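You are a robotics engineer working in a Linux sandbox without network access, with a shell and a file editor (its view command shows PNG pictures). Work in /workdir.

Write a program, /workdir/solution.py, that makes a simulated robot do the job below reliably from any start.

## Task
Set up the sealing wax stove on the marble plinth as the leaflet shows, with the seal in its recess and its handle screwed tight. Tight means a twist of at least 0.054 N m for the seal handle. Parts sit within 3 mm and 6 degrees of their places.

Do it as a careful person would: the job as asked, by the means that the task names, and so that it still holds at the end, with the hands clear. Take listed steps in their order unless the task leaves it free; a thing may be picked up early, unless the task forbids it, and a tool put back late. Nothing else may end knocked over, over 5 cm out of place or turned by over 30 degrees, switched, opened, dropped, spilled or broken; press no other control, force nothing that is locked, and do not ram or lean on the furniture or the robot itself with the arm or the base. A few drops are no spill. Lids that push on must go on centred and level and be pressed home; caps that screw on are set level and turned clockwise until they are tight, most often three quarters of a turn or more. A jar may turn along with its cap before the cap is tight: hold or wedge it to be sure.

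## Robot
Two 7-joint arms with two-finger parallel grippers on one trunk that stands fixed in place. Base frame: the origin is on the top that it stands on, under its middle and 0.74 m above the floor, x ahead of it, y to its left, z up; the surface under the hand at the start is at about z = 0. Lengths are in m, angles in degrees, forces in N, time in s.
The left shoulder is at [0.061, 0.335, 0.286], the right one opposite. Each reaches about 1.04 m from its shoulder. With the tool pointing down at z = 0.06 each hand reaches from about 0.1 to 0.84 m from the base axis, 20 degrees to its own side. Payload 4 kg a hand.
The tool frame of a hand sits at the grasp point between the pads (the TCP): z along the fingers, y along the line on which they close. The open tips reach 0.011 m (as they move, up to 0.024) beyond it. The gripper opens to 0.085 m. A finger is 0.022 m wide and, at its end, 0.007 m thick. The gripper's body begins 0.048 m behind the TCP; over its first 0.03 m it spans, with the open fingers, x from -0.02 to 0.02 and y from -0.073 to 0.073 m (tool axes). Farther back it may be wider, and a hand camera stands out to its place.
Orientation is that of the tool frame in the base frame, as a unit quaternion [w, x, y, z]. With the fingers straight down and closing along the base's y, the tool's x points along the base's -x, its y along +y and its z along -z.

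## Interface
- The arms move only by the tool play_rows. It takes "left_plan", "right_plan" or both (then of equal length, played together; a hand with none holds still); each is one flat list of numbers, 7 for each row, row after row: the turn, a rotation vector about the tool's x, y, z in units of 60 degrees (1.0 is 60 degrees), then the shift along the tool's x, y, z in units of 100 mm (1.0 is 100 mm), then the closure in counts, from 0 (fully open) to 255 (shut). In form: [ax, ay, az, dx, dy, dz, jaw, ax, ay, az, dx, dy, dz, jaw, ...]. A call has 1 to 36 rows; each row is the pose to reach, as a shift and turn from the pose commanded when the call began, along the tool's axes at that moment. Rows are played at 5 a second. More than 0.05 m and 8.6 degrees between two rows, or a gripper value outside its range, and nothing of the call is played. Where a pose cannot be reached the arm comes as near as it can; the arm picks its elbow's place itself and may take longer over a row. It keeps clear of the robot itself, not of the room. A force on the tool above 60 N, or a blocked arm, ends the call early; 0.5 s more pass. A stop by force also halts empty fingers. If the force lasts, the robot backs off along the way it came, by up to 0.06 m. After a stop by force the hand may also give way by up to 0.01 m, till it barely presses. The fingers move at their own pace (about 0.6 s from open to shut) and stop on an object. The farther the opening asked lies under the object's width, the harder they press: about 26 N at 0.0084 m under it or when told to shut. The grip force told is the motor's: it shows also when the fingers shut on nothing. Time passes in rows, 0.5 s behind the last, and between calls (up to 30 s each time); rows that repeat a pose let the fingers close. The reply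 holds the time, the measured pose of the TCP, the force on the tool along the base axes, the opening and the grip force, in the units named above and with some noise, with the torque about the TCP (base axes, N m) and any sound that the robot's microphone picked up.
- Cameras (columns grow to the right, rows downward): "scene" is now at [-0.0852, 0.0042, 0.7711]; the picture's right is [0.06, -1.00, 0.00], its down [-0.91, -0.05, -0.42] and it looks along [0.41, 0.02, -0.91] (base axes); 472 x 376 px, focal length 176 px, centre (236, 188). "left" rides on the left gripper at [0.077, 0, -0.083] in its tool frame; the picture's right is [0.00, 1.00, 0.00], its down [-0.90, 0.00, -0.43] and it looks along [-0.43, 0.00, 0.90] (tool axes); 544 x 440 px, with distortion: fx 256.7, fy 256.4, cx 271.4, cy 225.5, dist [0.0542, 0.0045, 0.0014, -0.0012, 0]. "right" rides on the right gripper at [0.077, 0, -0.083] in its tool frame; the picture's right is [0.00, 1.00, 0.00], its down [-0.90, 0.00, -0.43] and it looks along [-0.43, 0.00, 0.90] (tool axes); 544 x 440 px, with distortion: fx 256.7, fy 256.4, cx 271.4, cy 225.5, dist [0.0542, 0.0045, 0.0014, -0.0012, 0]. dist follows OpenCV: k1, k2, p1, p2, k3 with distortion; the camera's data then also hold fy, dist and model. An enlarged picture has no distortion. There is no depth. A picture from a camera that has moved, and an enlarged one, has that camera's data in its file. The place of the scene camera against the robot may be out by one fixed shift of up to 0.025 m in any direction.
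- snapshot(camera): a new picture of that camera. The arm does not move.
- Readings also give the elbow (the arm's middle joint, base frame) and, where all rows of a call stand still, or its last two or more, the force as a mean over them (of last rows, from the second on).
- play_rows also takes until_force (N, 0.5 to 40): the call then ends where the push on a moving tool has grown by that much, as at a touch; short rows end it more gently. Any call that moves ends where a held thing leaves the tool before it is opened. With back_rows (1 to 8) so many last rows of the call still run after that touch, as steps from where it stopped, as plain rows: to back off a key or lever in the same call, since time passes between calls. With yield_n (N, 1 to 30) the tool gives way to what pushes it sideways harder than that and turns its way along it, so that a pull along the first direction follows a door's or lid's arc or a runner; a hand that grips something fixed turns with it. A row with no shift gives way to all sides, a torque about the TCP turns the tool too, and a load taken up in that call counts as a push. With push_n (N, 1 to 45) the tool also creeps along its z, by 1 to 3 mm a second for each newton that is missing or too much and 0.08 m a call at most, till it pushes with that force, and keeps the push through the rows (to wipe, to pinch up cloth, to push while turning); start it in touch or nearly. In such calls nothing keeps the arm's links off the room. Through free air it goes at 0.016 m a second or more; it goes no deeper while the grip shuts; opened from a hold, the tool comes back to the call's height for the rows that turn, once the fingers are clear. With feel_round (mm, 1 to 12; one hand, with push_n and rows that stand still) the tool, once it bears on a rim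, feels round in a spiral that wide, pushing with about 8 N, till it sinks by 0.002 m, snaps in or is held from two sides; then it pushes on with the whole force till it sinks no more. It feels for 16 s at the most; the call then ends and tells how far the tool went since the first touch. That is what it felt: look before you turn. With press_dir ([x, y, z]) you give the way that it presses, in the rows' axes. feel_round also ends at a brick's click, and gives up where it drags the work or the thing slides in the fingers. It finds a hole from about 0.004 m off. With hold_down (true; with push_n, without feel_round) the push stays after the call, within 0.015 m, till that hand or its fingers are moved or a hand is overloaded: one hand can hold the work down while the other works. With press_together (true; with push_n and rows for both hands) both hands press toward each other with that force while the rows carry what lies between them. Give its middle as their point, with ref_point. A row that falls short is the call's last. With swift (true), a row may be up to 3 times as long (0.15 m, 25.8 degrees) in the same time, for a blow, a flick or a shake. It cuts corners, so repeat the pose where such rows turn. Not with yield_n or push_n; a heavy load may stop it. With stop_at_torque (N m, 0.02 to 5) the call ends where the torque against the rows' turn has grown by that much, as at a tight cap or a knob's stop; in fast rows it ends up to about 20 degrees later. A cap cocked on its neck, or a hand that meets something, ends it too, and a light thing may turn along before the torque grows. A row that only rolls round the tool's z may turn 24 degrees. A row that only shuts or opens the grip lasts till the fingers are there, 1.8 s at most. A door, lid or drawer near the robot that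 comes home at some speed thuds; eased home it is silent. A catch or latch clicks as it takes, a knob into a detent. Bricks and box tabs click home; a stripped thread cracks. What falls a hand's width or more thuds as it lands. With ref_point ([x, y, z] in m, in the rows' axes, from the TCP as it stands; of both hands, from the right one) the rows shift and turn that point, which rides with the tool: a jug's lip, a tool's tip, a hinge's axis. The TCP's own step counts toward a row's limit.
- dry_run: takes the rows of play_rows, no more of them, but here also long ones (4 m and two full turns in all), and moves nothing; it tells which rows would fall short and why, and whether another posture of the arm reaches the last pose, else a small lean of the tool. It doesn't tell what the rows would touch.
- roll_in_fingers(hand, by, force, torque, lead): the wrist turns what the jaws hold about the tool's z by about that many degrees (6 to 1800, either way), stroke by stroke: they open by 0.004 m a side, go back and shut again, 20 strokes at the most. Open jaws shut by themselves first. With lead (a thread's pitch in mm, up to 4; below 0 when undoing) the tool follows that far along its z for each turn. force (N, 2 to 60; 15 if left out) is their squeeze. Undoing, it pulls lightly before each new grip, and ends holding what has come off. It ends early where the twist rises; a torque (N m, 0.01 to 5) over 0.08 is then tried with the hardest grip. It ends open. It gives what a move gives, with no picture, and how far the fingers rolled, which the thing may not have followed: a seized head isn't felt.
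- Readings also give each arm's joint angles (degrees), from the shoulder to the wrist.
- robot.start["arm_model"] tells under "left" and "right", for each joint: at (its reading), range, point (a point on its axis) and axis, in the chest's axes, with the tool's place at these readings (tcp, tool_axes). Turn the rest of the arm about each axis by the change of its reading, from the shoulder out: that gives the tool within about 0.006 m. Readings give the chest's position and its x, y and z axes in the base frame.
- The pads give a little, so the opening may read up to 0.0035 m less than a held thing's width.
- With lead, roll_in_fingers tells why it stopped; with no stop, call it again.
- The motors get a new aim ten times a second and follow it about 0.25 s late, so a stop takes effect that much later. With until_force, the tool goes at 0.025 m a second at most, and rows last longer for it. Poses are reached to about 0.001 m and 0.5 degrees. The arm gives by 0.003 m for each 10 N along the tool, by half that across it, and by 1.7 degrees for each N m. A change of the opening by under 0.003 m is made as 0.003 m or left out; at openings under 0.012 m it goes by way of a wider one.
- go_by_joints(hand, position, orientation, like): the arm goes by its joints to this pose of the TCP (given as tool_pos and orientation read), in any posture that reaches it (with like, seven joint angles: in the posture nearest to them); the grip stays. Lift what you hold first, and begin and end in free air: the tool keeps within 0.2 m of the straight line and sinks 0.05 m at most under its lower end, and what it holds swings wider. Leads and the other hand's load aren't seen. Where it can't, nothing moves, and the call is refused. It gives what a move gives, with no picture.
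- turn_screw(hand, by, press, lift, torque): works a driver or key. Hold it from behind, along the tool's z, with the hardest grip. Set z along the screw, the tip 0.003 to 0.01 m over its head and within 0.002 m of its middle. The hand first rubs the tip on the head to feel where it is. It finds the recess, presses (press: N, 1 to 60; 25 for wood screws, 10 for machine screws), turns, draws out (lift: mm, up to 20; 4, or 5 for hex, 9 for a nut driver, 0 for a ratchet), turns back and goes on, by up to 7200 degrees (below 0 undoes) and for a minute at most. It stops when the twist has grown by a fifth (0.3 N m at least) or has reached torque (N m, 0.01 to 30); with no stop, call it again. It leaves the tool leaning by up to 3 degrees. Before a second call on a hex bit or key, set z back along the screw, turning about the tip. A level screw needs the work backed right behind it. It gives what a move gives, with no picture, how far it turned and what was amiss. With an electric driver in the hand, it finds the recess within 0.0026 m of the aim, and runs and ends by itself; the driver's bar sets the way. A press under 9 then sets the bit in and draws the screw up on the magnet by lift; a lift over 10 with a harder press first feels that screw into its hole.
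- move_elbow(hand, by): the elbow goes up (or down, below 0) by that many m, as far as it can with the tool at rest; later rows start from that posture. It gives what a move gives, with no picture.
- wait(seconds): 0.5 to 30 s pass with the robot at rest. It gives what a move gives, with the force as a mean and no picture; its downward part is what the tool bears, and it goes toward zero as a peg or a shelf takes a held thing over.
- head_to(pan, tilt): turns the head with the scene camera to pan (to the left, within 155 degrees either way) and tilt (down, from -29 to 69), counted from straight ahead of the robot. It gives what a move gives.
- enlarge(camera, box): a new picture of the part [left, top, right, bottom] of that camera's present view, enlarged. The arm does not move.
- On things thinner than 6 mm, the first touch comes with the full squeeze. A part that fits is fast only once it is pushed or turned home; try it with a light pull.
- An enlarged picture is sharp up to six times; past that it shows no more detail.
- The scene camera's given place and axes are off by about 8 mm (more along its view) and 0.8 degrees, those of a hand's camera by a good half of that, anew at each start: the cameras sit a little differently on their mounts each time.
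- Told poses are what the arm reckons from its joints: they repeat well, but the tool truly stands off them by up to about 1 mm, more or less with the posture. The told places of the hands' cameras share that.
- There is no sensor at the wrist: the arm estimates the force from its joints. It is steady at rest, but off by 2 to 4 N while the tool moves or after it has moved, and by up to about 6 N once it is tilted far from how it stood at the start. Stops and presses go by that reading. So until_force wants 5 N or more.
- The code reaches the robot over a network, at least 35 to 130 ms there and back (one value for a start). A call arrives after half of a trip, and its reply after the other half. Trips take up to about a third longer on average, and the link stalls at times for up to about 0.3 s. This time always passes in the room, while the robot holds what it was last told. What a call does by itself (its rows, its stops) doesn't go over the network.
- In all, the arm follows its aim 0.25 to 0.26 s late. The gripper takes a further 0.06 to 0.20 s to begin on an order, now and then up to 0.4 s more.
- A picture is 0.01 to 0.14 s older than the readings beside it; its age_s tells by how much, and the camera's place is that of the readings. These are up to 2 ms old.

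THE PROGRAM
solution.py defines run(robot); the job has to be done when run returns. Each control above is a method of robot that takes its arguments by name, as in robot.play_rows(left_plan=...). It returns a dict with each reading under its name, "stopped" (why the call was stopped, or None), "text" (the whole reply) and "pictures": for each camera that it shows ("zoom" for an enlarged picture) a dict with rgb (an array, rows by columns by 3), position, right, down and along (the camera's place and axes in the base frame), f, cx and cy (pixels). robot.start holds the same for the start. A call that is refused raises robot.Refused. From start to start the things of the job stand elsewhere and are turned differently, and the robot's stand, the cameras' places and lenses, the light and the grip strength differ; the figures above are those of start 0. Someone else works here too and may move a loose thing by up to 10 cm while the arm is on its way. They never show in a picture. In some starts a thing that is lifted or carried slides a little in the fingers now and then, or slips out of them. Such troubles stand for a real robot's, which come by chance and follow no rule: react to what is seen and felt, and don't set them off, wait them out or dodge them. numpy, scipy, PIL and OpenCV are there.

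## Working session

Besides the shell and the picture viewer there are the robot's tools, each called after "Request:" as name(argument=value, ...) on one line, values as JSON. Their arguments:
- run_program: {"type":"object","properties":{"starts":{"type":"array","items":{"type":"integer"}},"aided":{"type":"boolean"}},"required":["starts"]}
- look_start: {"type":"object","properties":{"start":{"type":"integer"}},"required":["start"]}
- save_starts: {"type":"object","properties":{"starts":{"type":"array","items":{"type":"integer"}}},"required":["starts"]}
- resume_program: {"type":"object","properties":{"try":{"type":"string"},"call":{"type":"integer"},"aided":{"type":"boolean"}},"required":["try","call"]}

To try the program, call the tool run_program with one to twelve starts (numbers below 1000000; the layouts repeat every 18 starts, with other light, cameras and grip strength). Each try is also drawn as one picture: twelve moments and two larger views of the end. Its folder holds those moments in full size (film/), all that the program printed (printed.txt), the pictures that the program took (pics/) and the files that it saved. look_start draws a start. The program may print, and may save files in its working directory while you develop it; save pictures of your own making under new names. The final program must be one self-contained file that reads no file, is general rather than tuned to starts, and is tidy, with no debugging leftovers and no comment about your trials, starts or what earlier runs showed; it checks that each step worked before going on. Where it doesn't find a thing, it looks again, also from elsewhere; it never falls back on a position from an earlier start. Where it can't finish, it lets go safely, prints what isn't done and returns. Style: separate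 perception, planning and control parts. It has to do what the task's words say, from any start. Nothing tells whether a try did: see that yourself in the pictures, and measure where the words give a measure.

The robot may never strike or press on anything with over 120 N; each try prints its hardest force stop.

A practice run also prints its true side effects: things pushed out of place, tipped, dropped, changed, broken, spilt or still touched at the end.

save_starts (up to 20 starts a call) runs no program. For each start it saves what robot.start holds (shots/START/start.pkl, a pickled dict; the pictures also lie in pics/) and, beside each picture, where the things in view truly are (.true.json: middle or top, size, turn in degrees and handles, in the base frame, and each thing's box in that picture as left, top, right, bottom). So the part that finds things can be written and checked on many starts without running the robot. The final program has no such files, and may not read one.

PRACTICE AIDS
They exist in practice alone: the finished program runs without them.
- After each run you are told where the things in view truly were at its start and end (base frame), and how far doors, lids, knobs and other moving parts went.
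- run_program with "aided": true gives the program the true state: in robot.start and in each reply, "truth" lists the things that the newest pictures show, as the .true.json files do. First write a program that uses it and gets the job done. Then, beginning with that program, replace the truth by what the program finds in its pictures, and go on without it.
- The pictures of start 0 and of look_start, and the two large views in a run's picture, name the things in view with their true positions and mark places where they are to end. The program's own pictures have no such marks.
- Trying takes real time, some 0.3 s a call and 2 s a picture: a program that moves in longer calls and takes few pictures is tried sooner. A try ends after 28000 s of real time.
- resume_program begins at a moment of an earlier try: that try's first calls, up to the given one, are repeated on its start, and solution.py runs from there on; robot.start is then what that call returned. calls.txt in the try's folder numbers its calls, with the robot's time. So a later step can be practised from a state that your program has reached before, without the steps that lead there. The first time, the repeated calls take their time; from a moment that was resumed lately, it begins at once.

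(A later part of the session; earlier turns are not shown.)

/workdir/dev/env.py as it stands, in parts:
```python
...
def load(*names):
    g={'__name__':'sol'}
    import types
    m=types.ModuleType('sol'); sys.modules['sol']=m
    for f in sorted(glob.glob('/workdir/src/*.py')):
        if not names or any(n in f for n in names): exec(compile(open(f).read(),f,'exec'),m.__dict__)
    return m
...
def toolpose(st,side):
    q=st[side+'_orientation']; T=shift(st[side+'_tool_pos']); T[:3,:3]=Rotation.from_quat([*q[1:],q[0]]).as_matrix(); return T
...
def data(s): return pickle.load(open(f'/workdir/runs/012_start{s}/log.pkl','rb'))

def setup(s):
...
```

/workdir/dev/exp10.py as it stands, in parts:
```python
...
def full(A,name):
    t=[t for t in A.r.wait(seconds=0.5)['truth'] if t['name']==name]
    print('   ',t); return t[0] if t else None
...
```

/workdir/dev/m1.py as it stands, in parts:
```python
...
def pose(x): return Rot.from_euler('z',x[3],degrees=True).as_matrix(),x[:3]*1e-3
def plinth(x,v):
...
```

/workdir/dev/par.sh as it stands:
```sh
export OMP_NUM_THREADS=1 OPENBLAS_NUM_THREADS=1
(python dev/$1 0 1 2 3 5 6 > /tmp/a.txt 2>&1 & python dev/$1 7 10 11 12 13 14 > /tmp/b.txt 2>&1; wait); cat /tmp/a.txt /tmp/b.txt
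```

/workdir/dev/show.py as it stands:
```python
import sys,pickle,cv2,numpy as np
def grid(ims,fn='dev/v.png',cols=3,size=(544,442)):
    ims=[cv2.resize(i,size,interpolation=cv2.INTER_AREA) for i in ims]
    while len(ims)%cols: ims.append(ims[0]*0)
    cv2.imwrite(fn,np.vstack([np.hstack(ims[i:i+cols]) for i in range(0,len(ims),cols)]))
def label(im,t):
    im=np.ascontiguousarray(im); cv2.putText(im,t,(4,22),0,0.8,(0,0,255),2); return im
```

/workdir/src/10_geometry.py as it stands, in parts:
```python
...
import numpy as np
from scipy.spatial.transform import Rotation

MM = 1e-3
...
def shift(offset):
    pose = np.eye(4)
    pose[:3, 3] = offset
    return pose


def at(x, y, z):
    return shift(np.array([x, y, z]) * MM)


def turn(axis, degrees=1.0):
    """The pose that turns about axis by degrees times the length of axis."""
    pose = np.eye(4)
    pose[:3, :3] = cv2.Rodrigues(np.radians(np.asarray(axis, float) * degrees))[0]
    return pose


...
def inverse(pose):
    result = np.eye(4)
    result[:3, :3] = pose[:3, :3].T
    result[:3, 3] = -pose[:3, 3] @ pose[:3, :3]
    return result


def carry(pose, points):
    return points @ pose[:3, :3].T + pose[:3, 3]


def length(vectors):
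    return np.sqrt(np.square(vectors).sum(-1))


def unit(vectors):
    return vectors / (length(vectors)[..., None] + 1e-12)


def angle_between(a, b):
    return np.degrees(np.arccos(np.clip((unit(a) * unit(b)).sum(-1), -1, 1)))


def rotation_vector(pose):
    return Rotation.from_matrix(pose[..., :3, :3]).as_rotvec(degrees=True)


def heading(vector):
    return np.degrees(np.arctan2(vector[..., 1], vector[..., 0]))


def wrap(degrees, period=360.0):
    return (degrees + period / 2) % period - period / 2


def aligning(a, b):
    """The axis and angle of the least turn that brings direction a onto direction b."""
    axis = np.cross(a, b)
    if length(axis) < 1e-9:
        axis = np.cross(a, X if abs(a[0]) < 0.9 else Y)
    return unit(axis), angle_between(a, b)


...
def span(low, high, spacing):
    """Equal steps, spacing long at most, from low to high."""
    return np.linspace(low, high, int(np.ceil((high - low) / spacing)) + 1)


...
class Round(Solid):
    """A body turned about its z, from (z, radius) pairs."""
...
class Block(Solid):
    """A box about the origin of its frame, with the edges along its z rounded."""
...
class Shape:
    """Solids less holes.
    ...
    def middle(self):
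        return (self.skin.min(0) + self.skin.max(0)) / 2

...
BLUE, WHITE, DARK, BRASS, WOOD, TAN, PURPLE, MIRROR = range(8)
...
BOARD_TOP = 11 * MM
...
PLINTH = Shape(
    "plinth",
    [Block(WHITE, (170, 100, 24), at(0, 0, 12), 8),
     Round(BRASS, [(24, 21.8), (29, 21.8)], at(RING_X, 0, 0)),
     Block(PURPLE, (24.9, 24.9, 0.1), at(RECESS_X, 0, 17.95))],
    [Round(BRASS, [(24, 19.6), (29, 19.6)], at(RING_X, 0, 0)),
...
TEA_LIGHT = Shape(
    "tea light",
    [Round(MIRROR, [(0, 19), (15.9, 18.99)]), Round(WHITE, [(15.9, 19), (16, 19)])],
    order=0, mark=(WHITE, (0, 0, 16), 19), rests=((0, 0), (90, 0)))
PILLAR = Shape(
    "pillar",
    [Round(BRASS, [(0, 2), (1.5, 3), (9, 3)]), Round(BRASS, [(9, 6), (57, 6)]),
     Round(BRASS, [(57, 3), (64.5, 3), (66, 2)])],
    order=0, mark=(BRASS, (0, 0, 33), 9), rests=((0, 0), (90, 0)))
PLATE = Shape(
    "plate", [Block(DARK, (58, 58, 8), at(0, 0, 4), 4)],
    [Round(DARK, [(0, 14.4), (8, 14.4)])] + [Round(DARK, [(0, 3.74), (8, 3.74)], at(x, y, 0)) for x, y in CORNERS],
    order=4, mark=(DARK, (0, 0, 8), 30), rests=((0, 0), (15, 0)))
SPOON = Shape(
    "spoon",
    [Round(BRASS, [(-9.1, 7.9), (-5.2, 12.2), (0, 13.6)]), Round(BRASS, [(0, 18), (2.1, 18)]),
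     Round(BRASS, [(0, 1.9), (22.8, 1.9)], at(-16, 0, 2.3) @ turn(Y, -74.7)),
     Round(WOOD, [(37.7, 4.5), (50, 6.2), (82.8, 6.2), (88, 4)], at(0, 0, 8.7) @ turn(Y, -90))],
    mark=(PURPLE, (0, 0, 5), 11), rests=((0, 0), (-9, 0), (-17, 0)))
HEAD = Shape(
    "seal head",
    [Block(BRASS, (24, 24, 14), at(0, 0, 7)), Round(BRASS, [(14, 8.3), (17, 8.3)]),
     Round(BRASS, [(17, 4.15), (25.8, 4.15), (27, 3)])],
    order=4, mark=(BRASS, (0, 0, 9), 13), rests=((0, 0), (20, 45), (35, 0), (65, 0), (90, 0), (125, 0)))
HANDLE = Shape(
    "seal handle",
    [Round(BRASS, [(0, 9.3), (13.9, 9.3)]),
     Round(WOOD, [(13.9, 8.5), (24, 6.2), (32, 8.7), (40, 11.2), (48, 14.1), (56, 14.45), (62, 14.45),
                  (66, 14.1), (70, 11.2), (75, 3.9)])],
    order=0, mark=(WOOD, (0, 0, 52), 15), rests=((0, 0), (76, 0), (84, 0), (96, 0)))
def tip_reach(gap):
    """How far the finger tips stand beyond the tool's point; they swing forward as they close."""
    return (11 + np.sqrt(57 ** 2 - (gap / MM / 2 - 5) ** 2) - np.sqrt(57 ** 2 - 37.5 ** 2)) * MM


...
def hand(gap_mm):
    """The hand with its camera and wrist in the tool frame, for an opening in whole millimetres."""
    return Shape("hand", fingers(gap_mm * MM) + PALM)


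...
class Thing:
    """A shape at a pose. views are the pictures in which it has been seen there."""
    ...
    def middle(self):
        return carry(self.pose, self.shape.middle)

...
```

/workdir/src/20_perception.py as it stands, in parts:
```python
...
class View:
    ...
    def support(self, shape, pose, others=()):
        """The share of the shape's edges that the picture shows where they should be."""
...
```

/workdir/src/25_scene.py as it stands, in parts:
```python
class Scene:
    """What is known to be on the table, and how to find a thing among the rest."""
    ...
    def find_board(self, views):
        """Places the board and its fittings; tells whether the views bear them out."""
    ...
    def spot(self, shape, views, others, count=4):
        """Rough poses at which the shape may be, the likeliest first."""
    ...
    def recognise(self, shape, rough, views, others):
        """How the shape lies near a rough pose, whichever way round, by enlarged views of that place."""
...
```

```bash
cd /workdir; cat > /tmp/k.py <<'E'
import sys; sys.path.insert(0,'/workdir/dev')
from env import *
for s in (0,5,12,13):
  d=data(s); last=None
  for e in d['log']:
    side=e['side']; q=e['st'][side+'_joint angles']
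    if last is not None and np.allclose(q,last,atol=1): continue
    last=q; T=toolpose(e['st'],side); Sh=np.array([0.061,0.335*(1 if side=='left' else -1),0.286]); W=T[:3,3]-0.3095*T[:3,2]; E=np.array(e['st'][side+'_elbow'])
    u=unit(W-Sh); up=unit(Z-u*u[2]); sw=np.degrees(np.arctan2((E-Sh)@np.cross(up,u),(E-Sh)@up))
    print(s,side[0],e['name'][:14].ljust(14),T[:3,3],'yaw%4.0f'%heading(-T[:3,0]),np.round(q).astype(int),'swivel %.0f'%sw,'d %.2f'%length(W-Sh))
E
python /tmp/k.py; sed -n 1,200p dev/exp12.py | tail -60
```

```text
0 l wide           [0.27 0.2  0.36] yaw  -0 [ 115   35  133  107  -25   98 -160] swivel -60 d 0.45
0 r wide           [ 0.27 -0.24  0.36] yaw  -0 [ 21 -12  -2 108   0  84 157] swivel 1 d 0.44
0 l far seal handl [0.27 0.2  0.36] yaw  -0 [ 115   35  133  107  -25   98 -160] swivel -60 d 0.45
0 r far seal handl [ 0.27 -0.24  0.36] yaw  -0 [ 21 -12  -2 108   0  84 157] swivel 1 d 0.44
0 l far tea light  [0.27 0.2  0.36] yaw  -0 [ 115   35  133  107  -25   98 -160] swivel -60 d 0.45
0 r far stove plat [ 0.27 -0.24  0.36] yaw  -0 [ 21 -12  -2 108   0  84 157] swivel 1 d 0.44
0 l far marble pli [0.27 0.2  0.36] yaw  -0 [ 115   35  133  107  -25   98 -160] swivel -60 d 0.45
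0 r far marble pli [ 0.27 -0.24  0.36] yaw  -0 [ 21 -12  -2 108   0  84 157] swivel 1 d 0.44
0 l far pillar 26  [0.27 0.2  0.36] yaw  -0 [ 115   35  133  107  -25   98 -160] swivel -60 d 0.45
0 l near pillar 26 [0.27 0.27 0.14] yaw  -0 [  88   28  100  141  -37   50 -141] swivel -38 d 0.27
0 l near stove pla [0.36 0.19 0.14] yaw  -0 [  79   39   84  124  -46   61 -150] swivel -46 d 0.37
0 l near tea light [0.25 0.22 0.14] yaw  -0 [ 101   32  101  141  -40   53 -152] swivel -43 d 0.28
0 l near marble pl [0.33 0.04 0.14] yaw  -0 [  96   51   85  111  -54   73 -172] swivel -58 d 0.44
0 l near marble pl [0.33 0.04 0.14] yaw-100 [ 88  35  61 111 -37  57 -89] swivel -33 d 0.44
0 r near melting s [ 0.36 -0.28  0.14] yaw  -0 [ 13  14   6 127  -2  39 174] swivel 1 d 0.34
0 r near seal hand [ 0.15 -0.05  0.14] yaw  -0 [ 62  14 -13 127   5  39 102] swivel -4 d 0.34
0 r near square se [ 0.25 -0.23  0.14] yaw  -0 [ 26   5  -2 140   0  36 151] swivel -0 d 0.27
0 r near marble pl [0.34 0.04 0.14] yaw  -0 [ 51  31  -3  98   2  51 125] swivel -3 d 0.49
0 r near marble pl [0.34 0.04 0.14] yaw 100 [ 12  60 -82  97  61  80 175] swivel -66 d 0.49
5 l wide           [0.27 0.2  0.36] yaw   0 [ -8 -10 -32 105  -6  84 158] swivel -11 d 0.45
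5 r wide           [ 0.27 -0.24  0.36] yaw  -0 [ -81   22 -128  106   17   88  130] swivel -29 d 0.44
5 l far tea light  [0.27 0.2  0.36] yaw   0 [ -8 -10 -32 105  -6  84 158] swivel -11 d 0.45
5 r far tea light  [ 0.27 -0.24  0.36] yaw  -0 [ -81   22 -128  106   17   88  130] swivel -29 d 0.44
5 l far stove plat [0.27 0.2  0.36] yaw   0 [ -8 -10 -32 105  -6  84 158] swivel -11 d 0.45
5 r far stove plat [ 0.27 -0.24  0.36] yaw  -0 [ -81   22 -128  106   17   88  130] swivel -29 d 0.44
5 l far marble pli [0.27 0.2  0.36] yaw   0 [ -8 -10 -32 105  -6  84 158] swivel -11 d 0.45
5 r far marble pli [ 0.27 -0.24  0.36] yaw  -0 [ -81   22 -128  106   17   88  130] swivel -29 d 0.44
5 l far pillar 26  [0.27 0.2  0.36] yaw   0 [ -8 -10 -32 105  -6  84 158] swivel -11 d 0.45
5 l near pillar 26 [0.26 0.17 0.14] yaw   0 [  4  12 -39 133  12  38 128] swivel 9 d 0.30
5 l near stove pla [0.36 0.09 0.14] yaw   0 [ 13  27 -34 112  20  47 122] swivel 16 d 0.42
5 l near tea light [ 0.31 -0.04  0.14] yaw   0 [ 34  34 -33 100  22  53 104] swivel 19 d 0.48
5 l near marble pl [ 0.34 -0.15  0.14] yaw   0 [ 43  46 -31  76  24  64 103] swivel 24 d 0.58
5 l near marble pl [ 0.34 -0.15  0.14] yaw-100 [ 28  74 -92  76  75  96 175] swivel 84 d 0.58
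5 r near melting s [ 0.42 -0.32  0.14] yaw  -0 [-44  37 -66 116  42  55 136] swivel -37 d 0.39
5 r near seal hand [ 0.14 -0.13  0.14] yaw  -0 [  5  16 -72 138  24  39  85] swivel -18 d 0.27
5 r near square se [ 0.26 -0.25  0.14] yaw  -0 [-42  22 -79 138  33  42 118] swivel -26 d 0.27
5 r near marble pl [ 0.34 -0.15  0.14] yaw  -0 [-12  32 -63 120  38  51 107] swivel -32 d 0.37
5 r near marble pl [ 0.34 -0.15  0.14] yaw 100 [ -16   66 -100  120   64   87  175] swivel -80 d 0.37
12 l wide           [0.27 0.2  0.36] yaw  -0 [ -71   18 -123  104   16   86  126] swivel 24 d 0.45
12 r wide           [ 0.27 -0.24  0.36] yaw  -0 [-21 -14 -32 107  -8  85 171] swivel 16 d 0.44
12 l far square sea [0.27 0.2  0.36] yaw  -0 [ -71   18 -123  104   16   86  126] swivel 24 d 0.45
12 r far square sea [ 0.27 -0.24  0.36] yaw  -0 [-21 -14 -32 107  -8  85 171] swivel 16 d 0.44
12 l far tea light  [0.27 0.2  0.36] yaw  -0 [ -71   18 -123  104   16   86  126] swivel 24 d 0.45
12 r far tea light  [ 0.27 -0.24  0.36] yaw  -0 [-21 -14 -32 107  -8  85 171] swivel 16 d 0.44
12 l far stove plat [0.27 0.2  0.36] yaw  -0 [ -71   18 -123  104   16   86  126] swivel 24 d 0.45
12 r far stove plat [ 0.27 -0.24  0.36] yaw  -0 [-21 -14 -32 107  -8  85 171] swivel 16 d 0.44
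12 l far marble pli [0.27 0.2  0.36] yaw  -0 [ -71   18 -123  104   16   86  126] swivel 24 d 0.45
12 r far marble pli [ 0.27 -0.24  0.36] yaw  -0 [-21 -14 -32 107  -8  85 171] swivel 16 d 0.44
12 l far pillar 26  [0.27 0.2  0.36] yaw  -0 [ -71   18 -123  104   16   86  126] swivel 24 d 0.45
12 l near pillar 26 [0.26 0.17 0.14] yaw  -0 [-14  19 -63 133  27  41 112] swivel 20 d 0.30
12 l near stove pla [0.36 0.1  0.14] yaw  -0 [  1  33 -53 112  34  52 108] swivel 29 d 0.42
12 l near tea light [0.4  0.17 0.14] yaw  -0 [-13  33 -54 112  35  52 121] swivel 29 d 0.41
12 l near marble pl [ 0.33 -0.16  0.14] yaw  -0 [ 39  51 -45  74  36  70  95] swivel 36 d 0.59
12 l near marble pl [ 0.33 -0.16  0.14] yaw -95 [ 31  65 -76  73  62  85 176] swivel 66 d 0.59
12 r near melting s [ 0.28 -0.4   0.14] yaw  -0 [ 97 -17 105 139  26  39 168] swivel -18 d 0.28
12 r near square se [ 0.16 -0.12  0.14] yaw  -0 [175 -27  94 138  39  46  71] swivel -32 d 0.29
12 r near marble pl [ 0.33 -0.2   0.14] yaw  -0 [145 -42  94 129  50  59  99] swivel -47 d 0.34
12 r near marble pl [ 0.33 -0.2   0.14] yaw 100 [152 -70  70 129  63  92 175] swivel -87 d 0.34
13 l wide           [0.27 0.2  0.36] yaw  -0 [ 113   36  133  107  -26   99 -158] swivel -63 d 0.45
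13 r wide           [ 0.27 -0.24  0.36] yaw   0 [-10 -13 -24 107  -5  85 167] swivel 11 d 0.44
13 l far square sea [0.27 0.2  0.36] yaw  -0 [ 113   36  133  107  -26   99 -158] swivel -63 d 0.45
13 r far square sea [ 0.27 -0.24  0.36] yaw   0 [-10 -13 -24 107  -5  85 167] swivel 11 d 0.44
13 l far seal handl [0.27 0.2  0.36] yaw  -0 [ 113   36  133  107  -26   99 -158] swivel -63 d 0.45
13 r far seal handl [ 0.27 -0.24  0.36] yaw   0 [-10 -13 -24 107  -5  85 167] swivel 11 d 0.44
13 l far tea light  [0.27 0.2  0.36] yaw  -0 [ 113   36  133  107  -26   99 -158] swivel -63 d 0.45
13 r far tea light  [ 0.27 -0.24  0.36] yaw   0 [-10 -13 -24 107  -5  85 167] swivel 11 d 0.44
13 l far stove plat [0.27 0.2  0.36] yaw  -0 [ 113   36  133  107  -26   99 -158] swivel -63 d 0.45
13 r far stove plat [ 0.27 -0.24  0.36] yaw   0 [-10 -13 -24 107  -5  85 167] swivel 11 d 0.44
13 l far marble pli [0.27 0.2  0.36] yaw  -0 [ 113   36  133  107  -26   99 -158] swivel -63 d 0.45
13 r far marble pli [ 0.27 -0.24  0.36] yaw   0 [-10 -13 -24 107  -5  85 167] swivel 11 d 0.44
13 l far pillar 26  [0.27 0.2  0.36] yaw  -0 [ 113   36  133  107  -26   99 -158] swivel -63 d 0.45
13 l near pillar 26 [0.26 0.22 0.14] yaw  -0 [  96   39  105  140  -45   60 -142] swivel -52 d 0.28
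13 l near stove pla [0.36 0.14 0.14] yaw  -0 [  86   48   89  120  -52   70 -153] swivel -56 d 0.39
13 l near tea light [0.42 0.01 0.14] yaw  -0 [  82   57   81   95  -57   80 -174] swivel -61 d 0.51
13 l near marble pl [ 0.4  -0.06  0.14] yaw   0 [  84   84  115   86  -85  115 -176] swivel -107 d 0.55
13 l near marble pl [ 0.4  -0.06  0.14] yaw-100 [ 88  69  94  87 -69  95 -79] swivel -80 d 0.55
13 r near melting s [ 0.4  -0.33  0.14] yaw   0 [-15  19 -19 120   9  42 170] swivel -7 d 0.37
13 r near seal hand [ 0.16 -0.14  0.14] yaw   0 [ 25   7 -38 139   7  36 111] swivel -6 d 0.27
13 r near square se [ 0.17 -0.05  0.14] yaw   0 [ 38  18 -36 126  16  40  95] swivel -12 d 0.34
13 r near marble pl [ 0.38 -0.13  0.14] yaw   0 [  8  26 -31 113  18  46 130] swivel -15 d 0.41
13 r near marble pl [ 0.38 -0.13  0.14] yaw 100 [ -11   79 -110  112   72  104  175] swivel -97 d 0.41
def truth(A,name,cam=None):
    t=[t for t in A.r.wait(seconds=0.5)['truth'] if t['name']==name]
    print('   ',[(x['centre'],x['yaw'],x['tilt'],x['foot_top_z']) for x in t]); return t[0] if t else None
def back(pic,u,z):
    d=pic['along']+pic['right']*(u[0]-pic['cx'])/pic['f']+pic['down']*(u[1]-pic['cy'])/pic['f']
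    return pic['position']+d*(z-pic['position'][2])/d[2]
def direction(A,c,z):
    p,Q=lookpose(c,0.2,0,0); A.move(p,Q); shoot(A,80,'top')
    pic=LOG[-1]['pic']; hsv=cv2.cvtColor(pic['rgb'],cv2.COLOR_RGB2HSV)
    m=((hsv[...,0]<30)&(hsv[...,1]>70)).astype(np.uint8)
    n,lab,st,ce=cv2.connectedComponentsWithStats(cv2.morphologyEx(m,cv2.MORPH_OPEN,np.ones((5,5))))
    k=1+np.argmax(st[1:,4]/(1+np.linalg.norm(ce[1:]-[272,221],axis=1)/30))
    v,u=np.nonzero(lab==k); U=np.c_[u,v].astype(float); mu=U.mean(0); e=np.linalg.eigh(np.cov(U.T))[1][:,1]
    t=(U-mu)@e
    if t.max()<-t.min(): e=-e
    d=back(pic,mu+e*50,z)-back(pic,mu,z); return d/np.linalg.norm(d)

TR={}
def note(r):
    for t in r.get('truth',[]):
        if t['name']=='brass pillar': TR['pillar %d %d'%(round(t['centre'][0]*100),round(t['centre'][1]*100))]=t
        else: TR[t['name']]=t
def boxed(A,box,name,st):
    try: r=A.r.enlarge(camera=A.side,box=[float(b) for b in box])
    except A.r.Refused as e: print('refused',name,box,e); return
    note(r); LOG.append(dict(name=name,side=A.side,box=box,pic=r['pictures']['zoom'],st={k:v for k,v in st.items() if k not in('pictures','text')},truth=r.get('truth')))
def aimed(A,c,rad,name,st):
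    R=q2R(st[A.side+'_orientation']); p=np.array(st[A.side+'_tool_pos'])
    q=(Ry(-25.4)@Rz(90)).T@(R.T@(np.array(c)-p)-[0.077,0,-0.083])
    if q[2]<0.03: return
    x=q[:2]/q[2]; u=257*x*(1+0.054*x@x)+[271.4,225.5]; h=np.clip(257*rad/q[2],37,200); half=np.array([h*1.23,h])
    if (u<0).any() or (u>[544,440]).any(): print('outside',name,A.side); return
    u=np.clip(u,half,[543,439]-half); boxed(A,[*(u-half),*(u+half)],name,st)
def run(robot):
  L=Arm(robot,'left'); R=Arm(robot,'right'); note(robot.start)
  try:
    L.move([0.267,0.2,0.357],DOWN); R.last=L.last; R.move([0.267,-0.24,0.357],DOWN); st=robot.wait(seconds=0.5)
    print('settle',np.array(st['right_tool_pos'])-R.p)
    for A in (L,R):
        boxed(A,[81,0,461,305],'wide',st); boxed(A,[131,213,411,439],'fingers',st)
    pil=sorted(k for k in TR if k.startswith('pillar'))
    for n,rad in (('square seal head',0.04),('seal handle',0.06),('melting spoon',0.08),('tea light',0.04),('stove plate',0.06),('marble plinth',0.11),(pil[0],0.06)):
        if n in TR:
            for A in (L,R): aimed(A,TR[n]['centre'],rad,'far '+n,st)
    for A,names in ((L,(pil[0],'stove plate','tea light','marble plinth')),(R,('melting spoon','seal handle','square seal head','marble plinth'))):
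        base=np.array([0.06,0.335 if A is L else -0.335])
        A.move(A.p,A.R,jaw=jaw(0.045),hold=0)
        for n in names:
            if n not in TR: continue
            c=np.array(TR[n]['centre']); d=c[:2]-base; r=np.linalg.norm(d); xy=base+d/r*max(r,0.22)
            for yaw in ((0,-100) if n=='marble plinth' else (0,)):
                A.move([*xy,0.14],Rz(yaw*(1 if A is L else -1))@DOWN); s2=robot.wait(seconds=0.5)
                print(n,'settle',np.round(np.array(s2[A.side+'_tool_pos'])-A.p,4),np.round(A.p-[*xy,0.14],4),A.last['stopped'])
                aimed(A,c,0.095 if n=='marble plinth' else 0.06,'near '+n,s2)
        if A is L: L.move([0.3,0.45,0.3],DOWN)
    for p,Q in (([0.1,-0.3,0.05],DOWN),([0.3,-0.2,0.1],Rz(-170)@DOWN)):
        d=R.R.T@(np.array(p)-R.p); rv=Rot.from_matrix(R.R.T@Q).as_rotvec(degrees=True)
        t=robot.dry_run(right_plan=[*(rv/60),*(d/0.1),0]); print(t['text'])
  finally:
    pickle.dump(dict(log=LOG,truth=TR,start={k:v for k,v in robot.start.items() if k!='pictures'}),open('log.pkl','wb'))
```

```bash
cd /workdir; tail -n +151 dev/exp10.py; cut -c1-330 runs/010_start22/printed.txt | tail -22; ls runs/012_start0/pics | head -5; df -h . | tail -1; python - <<'E'
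import pickle
for s in range(18):
    st=pickle.load(open(f'shots/{s}/start.pkl','rb')); print(s,st['left_tool_pos'],st['right_tool_pos'],[round(x) for x in st['left_joint angles']],[round(x) for x in st['right_joint angles']])
E
```

```text
    R.move([*(rec+off),z+0.025],Q,step=0.003,hold=0,until_force=6); rep(R,'down'); print('foot z',R.p[2]-z+0.011); full(R,'seal handle')
    if var=='C':
        R.last=robot.play_rows(right_plan=[0,0,0,0,0,0,255]*3,push_n=10,feel_round=4); R.cmd=None; rep(R,'feel'); print('foot z',R.p[2]-z+0.011); full(R,'seal handle')
    if var=='B':
        for i in range(14):
            lim=R.last["right joints allow a turn about the tool's z of"]; print(lim)
            rows=[]
            for j in range(1,7): rows+=[0,0,j*15/60,0,0,0,255]
            R.last=robot.play_rows(right_plan=rows,push_n=5,stop_at_torque=0.08); R.cmd=None; rep(R,'turn'); print('foot z',R.p[2]-z+0.011, R.last['right_joint angles']); full(R,'seal handle'); 
            if R.last['stopped']: 
                print(R.last['text']); full(R,'marble plinth'); break
            if i%2:
                p=R.p; R.move(p,R.R,jaw=jaw(0.04),hold=0); R.move(p,R.R@Rz(-90),astep=22,hold=0); R.move(p,R.R@Rz(-90),astep=22); R.move(p,R.R,jaw=255,hold=0)
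        R.move(R.p,R.R,jaw=jaw(0.04),hold=0)
    else:
      for i in range(4):
        kw=dict(by=360,lead=1.25,force=6,torque=0.07) if var=='A' else dict(by=360,lead=1.25,force=15,torque=0.1)
        R.last=robot.roll_in_fingers(hand='right',**kw); R.cmd=None; rep(R,'roll'); print(R.last['text'].split('head pan')[1]); 
        full(R,'seal handle'); full(R,'marble plinth')
        if 'twist' in R.last['text']: break
    R.jaw=jaw(0.045); shoot(R,110,'rolled',(271,290)); R.move([*rec,0.2],R.R); full(R,'seal handle')
    look(R,[*rec,0.07],0.2,0,50,80,'end')
  finally:
    pickle.dump(LOG,open('log.pkl','wb'))
    [{'name': 'seal handle', 'centre': [0.3, -0.118, 0.09], 'size': [0.029, 0.029, 0.075], 'yaw': -87.0, 'tilt': 0, 'foot_top_z': [0.052, 0.127]}]
    [{'name': 'marble plinth', 'centre': [0.3, -0.066, 0.026], 'size': [0.17, 0.1, 0.029], 'yaw': -90.0, 'tilt': 0, 'foot_top_z': [0.011, 0.04]}]
roll 120.6 [0.2986, -0.1188, 0.1286] F [0.8, 0.4, -0.4] T [-0.06, 0.1, 0.03] gap 0.0416 0.0  [('fingers rolled', 360.0), ('strokes', 3)]
, tilt: [-6.0, 65.2]
fingers rolled: 360.0
strokes: 3
    [{'name': 'seal handle', 'centre': [0.3, -0.117, 0.088], 'size': [0.029, 0.029, 0.075], 'yaw': -87.0, 'tilt': 0, 'foot_top_z': [0.051, 0.126]}]
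    [{'name': 'marble plinth', 'centre': [0.3, -0.066, 0.026], 'size': [0.17, 0.1, 0.029], 'yaw': -90.0, 'tilt': 0, 'foot_top_z': [0.011, 0.04]}]
roll 154.5 [0.2979, -0.1175, 0.1275] F [-0.5, 0.0, 0.9] T [0.12, -0.02, 0.11] gap 0.0416 0.0  [('fingers rolled', 360.0), ('strokes', 3)]
, tilt: [-6.0, 65.2]
fingers rolled: 360.0
strokes: 3
    [{'name': 'seal handle', 'centre': [0.3, -0.118, 0.087], 'size': [0.029, 0.029, 0.075], 'yaw': -87.0, 'tilt': 0, 'foot_top_z': [0.05, 0.125]}]
    [{'name': 'marble plinth', 'centre': [0.3, -0.066, 0.026], 'size': [0.17, 0.1, 0.029], 'yaw': -90.0, 'tilt': 0, 'foot_top_z': [0.011, 0.04]}]
roll 188.6 [0.2997, -0.1184, 0.1267] F [0.3, -0.2, -0.2] T [0.0, 0.2, -0.01] gap 0.0416 0.2  [('fingers rolled', 360.0), ('strokes', 3)]
, tilt: [-6.0, 65.2]
fingers rolled: 360.0
strokes: 3
    [{'name': 'seal handle', 'centre': [0.299, -0.117, 0.086], 'size': [0.029, 0.029, 0.075], 'yaw': -87.0, 'tilt': 0, 'foot_top_z': [0.048, 0.123]}]
    [{'name': 'marble plinth', 'centre': [0.3, -0.066, 0.026], 'size': [0.17, 0.1, 0.029], 'yaw': -90.0, 'tilt': 0, 'foot_top_z': [0.011, 0.04]}]
    [{'name': 'seal handle', 'centre': [0.299, -0.117, 0.086], 'size': [0.029, 0.029, 0.075], 'yaw': -87.0, 'tilt': 0, 'foot_top_z': [0.048, 0.123]}]
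goto [ 114.   -3.   39.  135. -144.  -47. -100.] [112.5, -3.4, 37.6, 134.7, -143.5, -47.0, -100.0] [-0.0001  0.0003 -0.0002] None 8.5
000_left.json
000_left.png
000_right.json
000_right.png
000_scene.json
/dev/vda        252G  1.9G   80G   3% /
0 [0.527, 0.4814, 0.2621] [0.373, -0.0468, 0.3286] [10, 31, 46, 81, -22, 77, -143] [34, 16, -10, 84, 3, 80, 135]
1 [0.3878, 0.2468, 0.3594] [0.5029, -0.2067, 0.2658] [-27, 6, -45, 92, 5, 83, 161] [-18, 33, -56, 85, 28, 77, 140]
2 [0.5058, 0.2999, 0.3115] [0.4407, -0.1304, 0.2918] [-33, 30, -61, 81, 26, 84, 152] [2, 22, -36, 87, 13, 76, 140]
3 [0.4533, 0.3005, 0.3612] [0.4281, -0.1678, 0.268] [-45, 29, -80, 83, 28, 92, 147] [-8, 20, -43, 95, 14, 70, 142]
4 [0.4477, 0.309, 0.2708] [0.4419, -0.128, 0.3426] [-24, 16, -35, 97, 10, 69, 167] [6, 19, -32, 80, 10, 84, 143]
5 [0.4084, 0.211, 0.2727] [0.4823, -0.2507, 0.2861] [-7, 13, -32, 101, 7, 68, 153] [-31, 33, -69, 88, 31, 81, 140]
6 [0.4364, 0.3245, 0.2833] [0.4548, -0.067, 0.3647] [-52, 36, -87, 97, 36, 82, 140] [23, 23, -17, 67, 7, 90, 141]
7 [0.4229, 0.1802, 0.2612] [0.4334, -0.1534, 0.3595] [-1, 17, -30, 98, 9, 68, 148] [-3, 18, -40, 80, 11, 86, 144]
8 [0.4683, 0.2756, 0.288] [0.4517, -0.0846, 0.3222] [-36, 29, -68, 90, 27, 79, 146] [20, 22, -19, 77, 7, 82, 142]
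9 [0.4162, 0.1959, 0.3124] [0.431, -0.1601, 0.3294] [-7, 13, -34, 93, 8, 76, 152] [-7, 18, -44, 86, 13, 81, 143]
10 [0.4439, 0.1198, 0.2727] [0.47, -0.2732, 0.2997] [3, 24, -38, 88, 15, 73, 137] [-38, 32, -74, 88, 31, 83, 142]
11 [0.4317, 0.4191, 0.361] [0.376, -0.0129, 0.3332] [30, 12, 56, 87, -10, 86, -154] [46, 19, 2, 79, 0, 82, 136]
12 [0.4704, 0.2712, 0.2614] [0.4313, -0.1597, 0.354] [-36, 33, -71, 93, 32, 77, 140] [-6, 18, -43, 82, 12, 85, 144]
13 [0.5013, 0.3478, 0.3196] [0.4471, -0.1069, 0.2952] [38, 27, 65, 83, -24, 85, -154] [8, 23, -32, 84, 12, 77, 139]
14 [0.4575, 0.4294, 0.3621] [0.3746, -0.0272, 0.2712] [5, 13, 25, 82, -6, 86, -160] [40, 20, -5, 90, 2, 71, 135]
15 [0.4182, 0.1911, 0.3476] [0.4444, -0.1175, 0.3159] [2, 12, -24, 87, 5, 82, 154] [2, 23, -39, 82, 14, 80, 138]
16 [0.4545, 0.0684, 0.3652] [0.4743, -0.2658, 0.2574] [22, 24, -20, 67, 8, 90, 140] [-36, 36, -74, 93, 36, 78, 137]
17 [0.4316, 0.158, 0.3553] [0.5033, -0.2055, 0.2747] [-3, 17, -38, 81, 10, 85, 145] [-18, 32, -55, 83, 27, 78, 141]
```

```bash
cd /workdir; cat > src/30_planning.py <<'E'


# ======================================================================================
# Planning: what the arms reach, how to hold a part, where to put it, and the way there
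# ======================================================================================

SHOULDERS = {"left": np.array([0.061, 0.335, 0.286]), "right": np.array([0.061, -0.335, 0.286])}
UPPER_ARM, FOREARM, WRIST_TO_TOOL = 0.421, 0.3144, 0.3095
FINGER_PLAY = 9  # mm that the jaws open wider than a part
ROW_SHIFT, ROW_TURN = 0.04, 8.0

TRUNK = Shape("trunk", [Round(DARK, [(0, 45), (800, 45)])]
              + [Round(WHITE, [(0, 50), (340, 50)], shift(shoulder * [1, 1, 0])) for shoulder in SHOULDERS.values()])
# The room behind the board that is left to the leaning leaflet, from the board's middle.
LEAFLET_ROOM = Shape("leaflet", [Block(WHITE, (40, 620, 300), at(158, 0, 0) @ turn(Y, 27) @ at(20, 0, 150))])


@dataclass
class Handling:
    """How a kind of part is held and set in place (mm and degrees).

    The pads close on point, where the part is width wide; their tips reach one of bites beyond it,
    and one of offsets to the side. The part sinks by depth into its seat, with the tool leaning by
    lean at most. Between two grasps it can be set down on the board at any of tilts.
    """
    point: tuple
    width: float
    bites: tuple
    depth: float
    lean: float
    tilts: tuple = (0,)
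    offsets: tuple = (0,)

    @property
    def opening(self):
        return round(self.width) + FINGER_PLAY


HANDLING = {
    TEA_LIGHT: Handling((0, 0, 8), 38, (6, 1, -1), 5, 15, tilts=(0, 15, 90)),
    PILLAR: Handling((0, 0, 45), 12, (10, 4), 9, 62, tilts=(90,), offsets=(0, 6, -6)),
    PLATE: Handling((0, 0, 4), 58, (7, 2), 9, 15),
    SPOON: Handling((-58, 0, 8.7), 12.4, (6, 3.5), 9, 25),
    HEAD: Handling((0, 0, 7), 24, (5, 2, -1), 6, 15, tilts=(0, 15, 30, 90, 125)),
    HANDLE: Handling((0, 0, 57), 28.9, (10, 6), 4, 3, tilts=(0, 84), offsets=(0, 5, -5)),
}

Posture = namedtuple("Posture", "stretch elbow forward bend roll")
Transfer = namedtuple("Transfer", "side grip goal")


def lean_of(tools):
    return angle_between(tools[..., :3, 2], -Z)


def raised(pose, height):
    return shift(height * Z) @ pose


def posture(side, tools):
    """How the arm stands for these tool poses with its elbow up.

    forward is the upper arm's lean, bend the wrist's, and roll the last joint's reading.
    """
    along_tool = tools[..., :3, 2]
    line = tools[..., :3, 3] - WRIST_TO_TOOL * along_tool - SHOULDERS[side]
    stretch, along = length(line), unit(line)
    hinge = unit(np.cross(Z, along))
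    to_elbow = ((UPPER_ARM ** 2 - FOREARM ** 2 + stretch ** 2) / (2 * stretch))[..., None]
    elbow = to_elbow * along + np.sqrt(np.maximum(UPPER_ARM ** 2 - to_elbow ** 2, 0)) * np.cross(along, hinge)
    wrist_axis = unit(np.cross(line - elbow, along_tool) + 1e-6 * hinge)
    wrist_axis *= np.where((wrist_axis * hinge).sum(-1) < 0, -1, 1)[..., None]
    roll = np.arctan2(*((tools[..., :3, 0] * axis).sum(-1) for axis in (wrist_axis, np.cross(along_tool, wrist_axis))))
    return Posture(stretch, elbow + SHOULDERS[side], 90 - angle_between(elbow, np.cross(hinge, Z)),
                   angle_between(line - elbow, along_tool), np.degrees(roll) * -np.sign(SHOULDERS[side][1]))


def strain(side, tools):
    """The cost of standing at these tool poses: it grows towards the arm's limits and is infinite past them."""
    stretch, _, forward, bend, roll = posture(side, tools)
    cost = (lean_of(tools) / 40) ** 2 + (roll / 360) ** 2
    for value, easy, limit in ((stretch, 0.30, 0.254), (stretch, 0.55, 0.70), (forward, 10, -15),
                               (bend, 90, 112), (abs(roll), 105, 168)):
        share = np.maximum((value - easy) / (limit - easy), 0)
        cost += np.where(share > 1, np.inf, 2 * share ** 2)
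    return cost


def hand_points(tool, gap_mm):
    """Points on the hand, and the margin that each wants: the farther from the tips, the more."""
    skin = hand(gap_mm).skin
    return carry(tool, skin), 0.06 * (skin[:, 2].max() - skin[:, 2])


def obstacles(scene, *left_out):
    fixed = [Thing(TRUNK, np.eye(4))]
    if scene.board:
        fixed += [scene.board, Thing(LEAFLET_ROOM, shift(scene.board.pose[:3, 3]))]
    return fixed + scene.others(*left_out)


def clearance(things, points, margins=0.0):
    """How far the points stay from the table and the things, beyond their margins."""
    margins = np.broadcast_to(margins, len(points))
    least = (points[:, 2] - margins).min()
    for thing in things:
        near = length(points - thing.middle) - thing.shape.radius - margins < least
        if near.any():
            least = min(least, (thing.distance(points[near]) - margins[near]).min())
    return least


def crowding(things, tool, handling):
    """The cost of opening and closing the hand at this pose: infinite where it would touch something."""
    least = clearance(things, *hand_points(tool, handling.opening))
    if least > 0.5 * MM:
        least = min(least, clearance(things, *hand_points(tool, round(handling.width))))
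    return 2 * np.exp((0.5 - least / MM) / 1.5) if least > 0.5 * MM else np.inf


def grasps(thing):
    """The tool poses, in the thing's own frame, in which it can be held from above, and their costs."""
    handling, order, up = HANDLING[thing.shape], thing.shape.order, thing.pose[2, :3]
    first = unit(np.cross(up, Z)) if order == 0 and abs(up[2]) < 0.95 else Y
    tip = tip_reach(handling.width * MM) / MM
    variants = list(product(range(-60, 61, 10), handling.bites, handling.offsets))
    poses = np.array([turn(Y, lean) @ at(offset, 0, bite - tip) for lean, bite, offset in variants])
    costs = [0.08 * (handling.bites[0] - bite) + 0.05 * abs(offset) for _, bite, offset in variants]
    frames = []
    for spin in range(0, 360, {0: 15, 1: 180, 4: 90}[order]):
        closing = carry(turn(Z, spin), first)
        if abs(closing @ up) < 0.5:
            down = unit(closing * (closing @ up) - up)
            frames.append(at(*handling.point))
            frames[-1][:3, :3] = np.c_[np.cross(closing, down), closing, down]
    return (np.reshape(frames, (-1, 1, 4, 4)) @ poses).reshape(-1, 4, 4), np.tile(costs, len(frames))


@dataclass
class Goals:
    """Poses to bring a part to, their costs, and how far the tool may lean there."""
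    poses: np.ndarray
    costs: np.ndarray
    lean: float = 90.0


def seat_goals(shape, seat):
    poses = np.array([seat @ turn(Z, spin) for spin in range(0, 360, 360 // shape.order if shape.order else 15)])
    return Goals(poses, np.zeros(len(poses)), HANDLING[shape].lean)


def open_places(scene, thing, count=5):
    """Places on the board with room all round for the hand, near the thing and the plinth."""
    grid = product(span(-0.10, 0.06, 0.02), span(-0.36, 0.36, 0.02), [BOARD_TOP + 8 * MM])
    places = carry(scene.board.pose, np.array(list(grid)))
    others = scene.others(thing)
    room = np.min([other.distance(places) for other in others], 0) - thing.shape.radius
    tools = np.array([shift(place + 0.06 * Z) @ turn(X, 180) for place in places])
    costs = np.minimum(*(strain(side, tools) for side in SHOULDERS)) + np.exp((0.04 - room) / 0.012)
    for anchor in [thing] + [other for other in others if other.shape is PLINTH]:
        costs += 2 * length(places - anchor.middle)
    chosen = []
    for k in np.argsort(costs):
        if len(chosen) < count and room[k] > 0.012 and all(length(places[k] - place) > 0.07 for place, _ in chosen):
            chosen.append((places[k], costs[k]))
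    return chosen


def staging_goals(scene, thing):
    """Poses on the open board in which the thing can wait for another grasp; the more upright the better."""
    axis, tilt = aligning(Z, thing.pose[:3, 2])
    poses, costs = [], []
    for (place, cost), new_tilt in product(open_places(scene, thing), HANDLING[thing.shape].tilts):
        if new_tilt < tilt + 14:
            rest = Thing(thing.shape, turn(axis, new_tilt - tilt) @ thing.pose)
            rest.pose = shift([*-rest.middle[:2], BOARD_TOP - rest.bottom]) @ rest.pose
            poses += [shift(place * [1, 1, 0]) @ turn(Z, yaw) @ rest.pose for yaw in range(0, 360, 30)]
            costs += [cost + new_tilt / 8] * 12
    return Goals(np.reshape(poses, (-1, 4, 4)), np.array(costs))


@lru_cache(maxsize=None)
def hand_corners(gap_mm):
    skin = hand(gap_mm).skin
    return skin[ConvexHull(skin).vertices]


def transfers(scene, thing, goals, tools, grip=None):
    """Ways to bring the thing to one of the goals, the best first.

    tools maps each arm that may do it to its present pose; grip is given if it holds the thing already.
    """
    handling, things = HANDLING[thing.shape], obstacles(scene, thing)
    grips, grip_costs = grasps(thing) if grip is None else (grip[None], np.zeros(1))
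    picks, puts = thing.pose @ grips, goals.poses[:, None] @ grips
    possible = np.nonzero(lean_of(puts) <= goals.lean)
    lowest = (puts[possible][:, 2, :3].astype(np.float32) @ hand_corners(handling.opening).T).min(1)
    possible = tuple(index[lowest + puts[possible][:, 2, 3] > BOARD_TOP] for index in possible)
    costs = np.full((len(tools), *puts.shape[:2]), np.inf)
    for k, (side, tool) in enumerate(tools.items()):
        costs[k][possible] = strain(side, puts[possible])
        costs[k] += goals.costs[:, None] + grip_costs + (strain(side, picks) if grip is None else 0)
        costs[k] += effort(tool, picks if grip is None else puts) + effort(picks, puts) / 2
    pick_checked, put_checked = np.full(len(grips), grip is not None), np.zeros(puts.shape[:2], bool)
    for _ in range(2500 if costs.size else 0):
        arm, goal, grasp = np.unravel_index(costs.argmin(), costs.shape)
        if np.isinf(costs[arm, goal, grasp]):
            return
        if not pick_checked[grasp]:
            costs[:, :, grasp] += crowding(things, picks[grasp], handling)
            pick_checked[grasp] = True
        elif not put_checked[goal, grasp]:
            costs[:, goal, grasp] += crowding(things, puts[goal, grasp], handling)
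            put_checked[goal, grasp] = True
        else:
            yield Transfer(list(tools)[arm], grips[grasp], goals.poses[goal])
            alike = effort(picks[grasp], picks) if grip is None else effort(puts[goal, grasp], puts)
            costs[arm] = np.where(alike < 0.05, np.inf, costs[arm])


def effort(a, b):
    """A rough cost of moving the tool between two poses."""
    cosine = ((a[..., :3, :3] * b[..., :3, :3]).sum((-1, -2)) - 1) / 2
    return np.arccos(np.clip(cosine, -1, 1)) / 6 + length(a[..., :3, 3] - b[..., :3, 3])


def apart(a, b):
    """The distance and the angle between two poses."""
    return length(a[:3, 3] - b[:3, 3]), length(rotation_vector(inverse(a) @ b))


def line(start, end, step=ROW_SHIFT):
    """The poses of a straight move, one for each row."""
    distance, angle = apart(start, end)
    turning = rotation_vector(inverse(start) @ end)
    count = max(1, int(np.ceil(max(distance / step, angle / ROW_TURN))))
    return [shift((end - start)[:3, 3] * share) @ start @ turn(turning, share)
            for share in np.arange(1, count + 1) / count]


def swing(side, start, end, roll):
    """The poses of a move round the arm's base, turning the way that keeps the last joint off its stops."""
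    base = SHOULDERS[side] * [1, 1, 0]

    def polar(pose):
        axis, lean = aligning(-Z, pose[:3, 2])
        x, y, z = pose[:3, 3] - base
        return np.r_[np.hypot(x, y), heading(pose[:3, 3] - base), z, heading((turn(axis, -lean) @ pose)[:3, 0]), axis * lean]

    def between(a, b, count):
        return np.array([shift(base + carry(turn(Z, azimuth), np.array([radius, 0, z])))
                         @ turn(lean) @ turn(Z, yaw) @ turn(X, 180)
                         for radius, azimuth, z, yaw, *lean in np.linspace(a, b, count + 1)])

    def most_roll(poses):
        rolls = np.unwrap(posture(side, poses).roll, period=360)
        return abs(rolls[-1] + 360 * np.round((roll - rolls[0]) / 360))

    first, last = polar(start), polar(end)
    last[3] = first[3] + wrap(last[3] - first[3])
    last = min((last + 360 * laps * np.eye(7)[3] for laps in (0, 1, -1)), key=lambda b: most_roll(between(first, b, 24)))
    rough = between(first, last, 24)
    steps = np.max([apart(a, b) for a, b in zip(rough, rough[1:])], 0) / [ROW_SHIFT, ROW_TURN]
    return list(between(first, last, max(1, int(np.ceil(24 * steps.max()))))[1:])


def route(side, start, end, roll, things, gap_mm, load=np.zeros((0, 3))):
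    """The lowest way from start to end that keeps the hand, and the points of its load, clear of the things."""
    def room(tool):
        points, margins = hand_points(tool, gap_mm)
        return clearance(things, np.vstack([points[::3], carry(tool, load)]), np.r_[margins[::3], np.zeros(len(load))])

    if effort(start, end) < 0.04:
        return line(start, end)
    for height in min(start[2, 3], end[2, 3]) + np.arange(0, 0.22, 0.025):
        above_start, above_end = (raised(pose, max(0, height - pose[2, 3])) for pose in (start, end))
        across = swing(side, above_start, above_end, roll)
        wanted = min(18 * MM, room(above_start) - MM, room(above_end) - MM) if height > max(start[2, 3], end[2, 3]) + 0.05 else 18 * MM
        if all(room(tool) > wanted for tool in [above_start] + across):
            up = line(start, above_start) if height > start[2, 3] + MM else []
            return up + across + (line(above_end, end) if height > end[2, 3] + MM else [])
    return None


def vantage(side, point, height, yaw=0.0, lean=0.0):
    """The tool pose that puts the camera so high, looking at point from the side given by yaw."""
    tool = turn(Z, yaw) @ turn(Y, lean) @ turn(X, 180)
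    camera = tool @ CAMERA_MOUNT
    eye = point + camera[:3, 2] * (height - point[2]) / camera[2, 2]
    return shift(eye - camera[:3, 3]) @ tool
E
sed -i 's/^from scipy.spatial.transform import Rotation/from scipy.spatial import ConvexHull\nfrom scipy.spatial.transform import Rotation/' src/10_geometry.py
cat > dev/t7.py <<'E'
# scenes for offline planning tests
from env import *
NAMES={PLINTH:'marble plinth',TEA_LIGHT:'tea light',PLATE:'stove plate',SPOON:'melting spoon',HEAD:'square seal head',HANDLE:'seal handle'}
for s in [int(a) for a in sys.argv[1:]]:
    d,V=setup(s); W=V['wide']; sc=Scene(); sc.find_board(W)
    for h in sc.things[:4]: sc.things.append(Thing(PILLAR,h.pose@at(0,0,3)))
    for shape,n in NAMES.items():
        c=sc.spot(shape,W,sc.things); far=min(V['far '+n],key=lambda v:abs(v.eye[1]-c[0][1][1,3]))
        f=sc.recognise(shape,c[0][1],[far]+V.get('near '+n,[])[:1],sc.things); th=Thing(shape,f.pose); sc.things.append(th)
        e=length(th.middle[:2]-d['truth'][n]['centre'][:2])/MM
        if e>2 or f.support[-1]<0.45: print(s,n,'err',e,f.support)
    pickle.dump((sc.board.pose,[(t.shape.name,t.pose) for t in sc.things]),open(f'/workdir/dev/scene{s}.pkl','wb'))
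E
sh dev/par.sh t7.py
```

```text
Traceback (most recent call last):
  File "/workdir/dev/t7.py", line 9, in <module>
    f=sc.recognise(shape,c[0][1],[far]+V.get('near '+n,[])[:1],sc.things); th=Thing(shape,f.pose); sc.things.append(th)
  File "/workdir/src/25_scene.py", line 107, in recognise
    self.debug = [(merit(f), f) for f in (self.settle(shape, guess, views, reach, others) for guess in [rough] + best)]
                   ~~~~~^^^
  File "/workdir/src/25_scene.py", line 104, in merit
    return np.mean([support * view.explained(shape, found.pose, others)
                              ~~~~~~~~~~~~~~^^^^^^^^^^^^^^^^^^^^^^^^^^^
  File "/workdir/src/20_perception.py", line 193, in explained
    coloured = sample(cv2.dilate(self.likeness(shape.solids[0].colour), np.ones((5, 5))), pixels)
  File "/workdir/src/20_perception.py", line 39, in sample
    values = cv2.remap(image, flat, None, cv2.INTER_LINEAR, borderMode=cv2.BORDER_REPLICATE)
cv2.error: OpenCV(4.12.0) /io/opencv/modules/imgproc/src/imgwarp.cpp:1713: error: (-215:Assertion failed) dst.cols < SHRT_MAX && dst.rows < SHRT_MAX && src.cols < SHRT_MAX && src.rows < SHRT_MAX in function 'remap'

7 melting spoon err 2.333457980704173 [np.float64(0.6778061516437617), np.float64(0.7154023334403962)]
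10 square seal head err 0.7846677671135894 [np.float64(0.4561063400234487), np.float64(0.42214506667197116)]
12 seal handle err 26.8493939982149 [np.float64(0.16994403889716808)]
Traceback (most recent call last):
  File "/workdir/dev/t7.py", line 9, in <module>
    f=sc.recognise(shape,c[0][1],[far]+V.get('near '+n,[])[:1],sc.things); th=Thing(shape,f.pose); sc.things.append(th)
  File "/workdir/src/25_scene.py", line 107, in recognise
    self.debug = [(merit(f), f) for f in (self.settle(shape, guess, views, reach, others) for guess in [rough] + best)]
                   ~~~~~^^^
  File "/workdir/src/25_scene.py", line 104, in merit
    return np.mean([support * view.explained(shape, found.pose, others)
                              ~~~~~~~~~~~~~~^^^^^^^^^^^^^^^^^^^^^^^^^^^
  File "/workdir/src/20_perception.py", line 193, in explained
    coloured = sample(cv2.dilate(self.likeness(shape.solids[0].colour), np.ones((5, 5))), pixels)
  File "/workdir/src/20_perception.py", line 39, in sample
    values = cv2.remap(image, flat, None, cv2.INTER_LINEAR, borderMode=cv2.BORDER_REPLICATE)
cv2.error: OpenCV(4.12.0) /io/opencv/modules/imgproc/src/imgwarp.cpp:1713: error: (-215:Assertion failed) dst.cols < SHRT_MAX && dst.rows < SHRT_MAX && src.cols < SHRT_MAX && src.rows < SHRT_MAX in function 'remap'
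```

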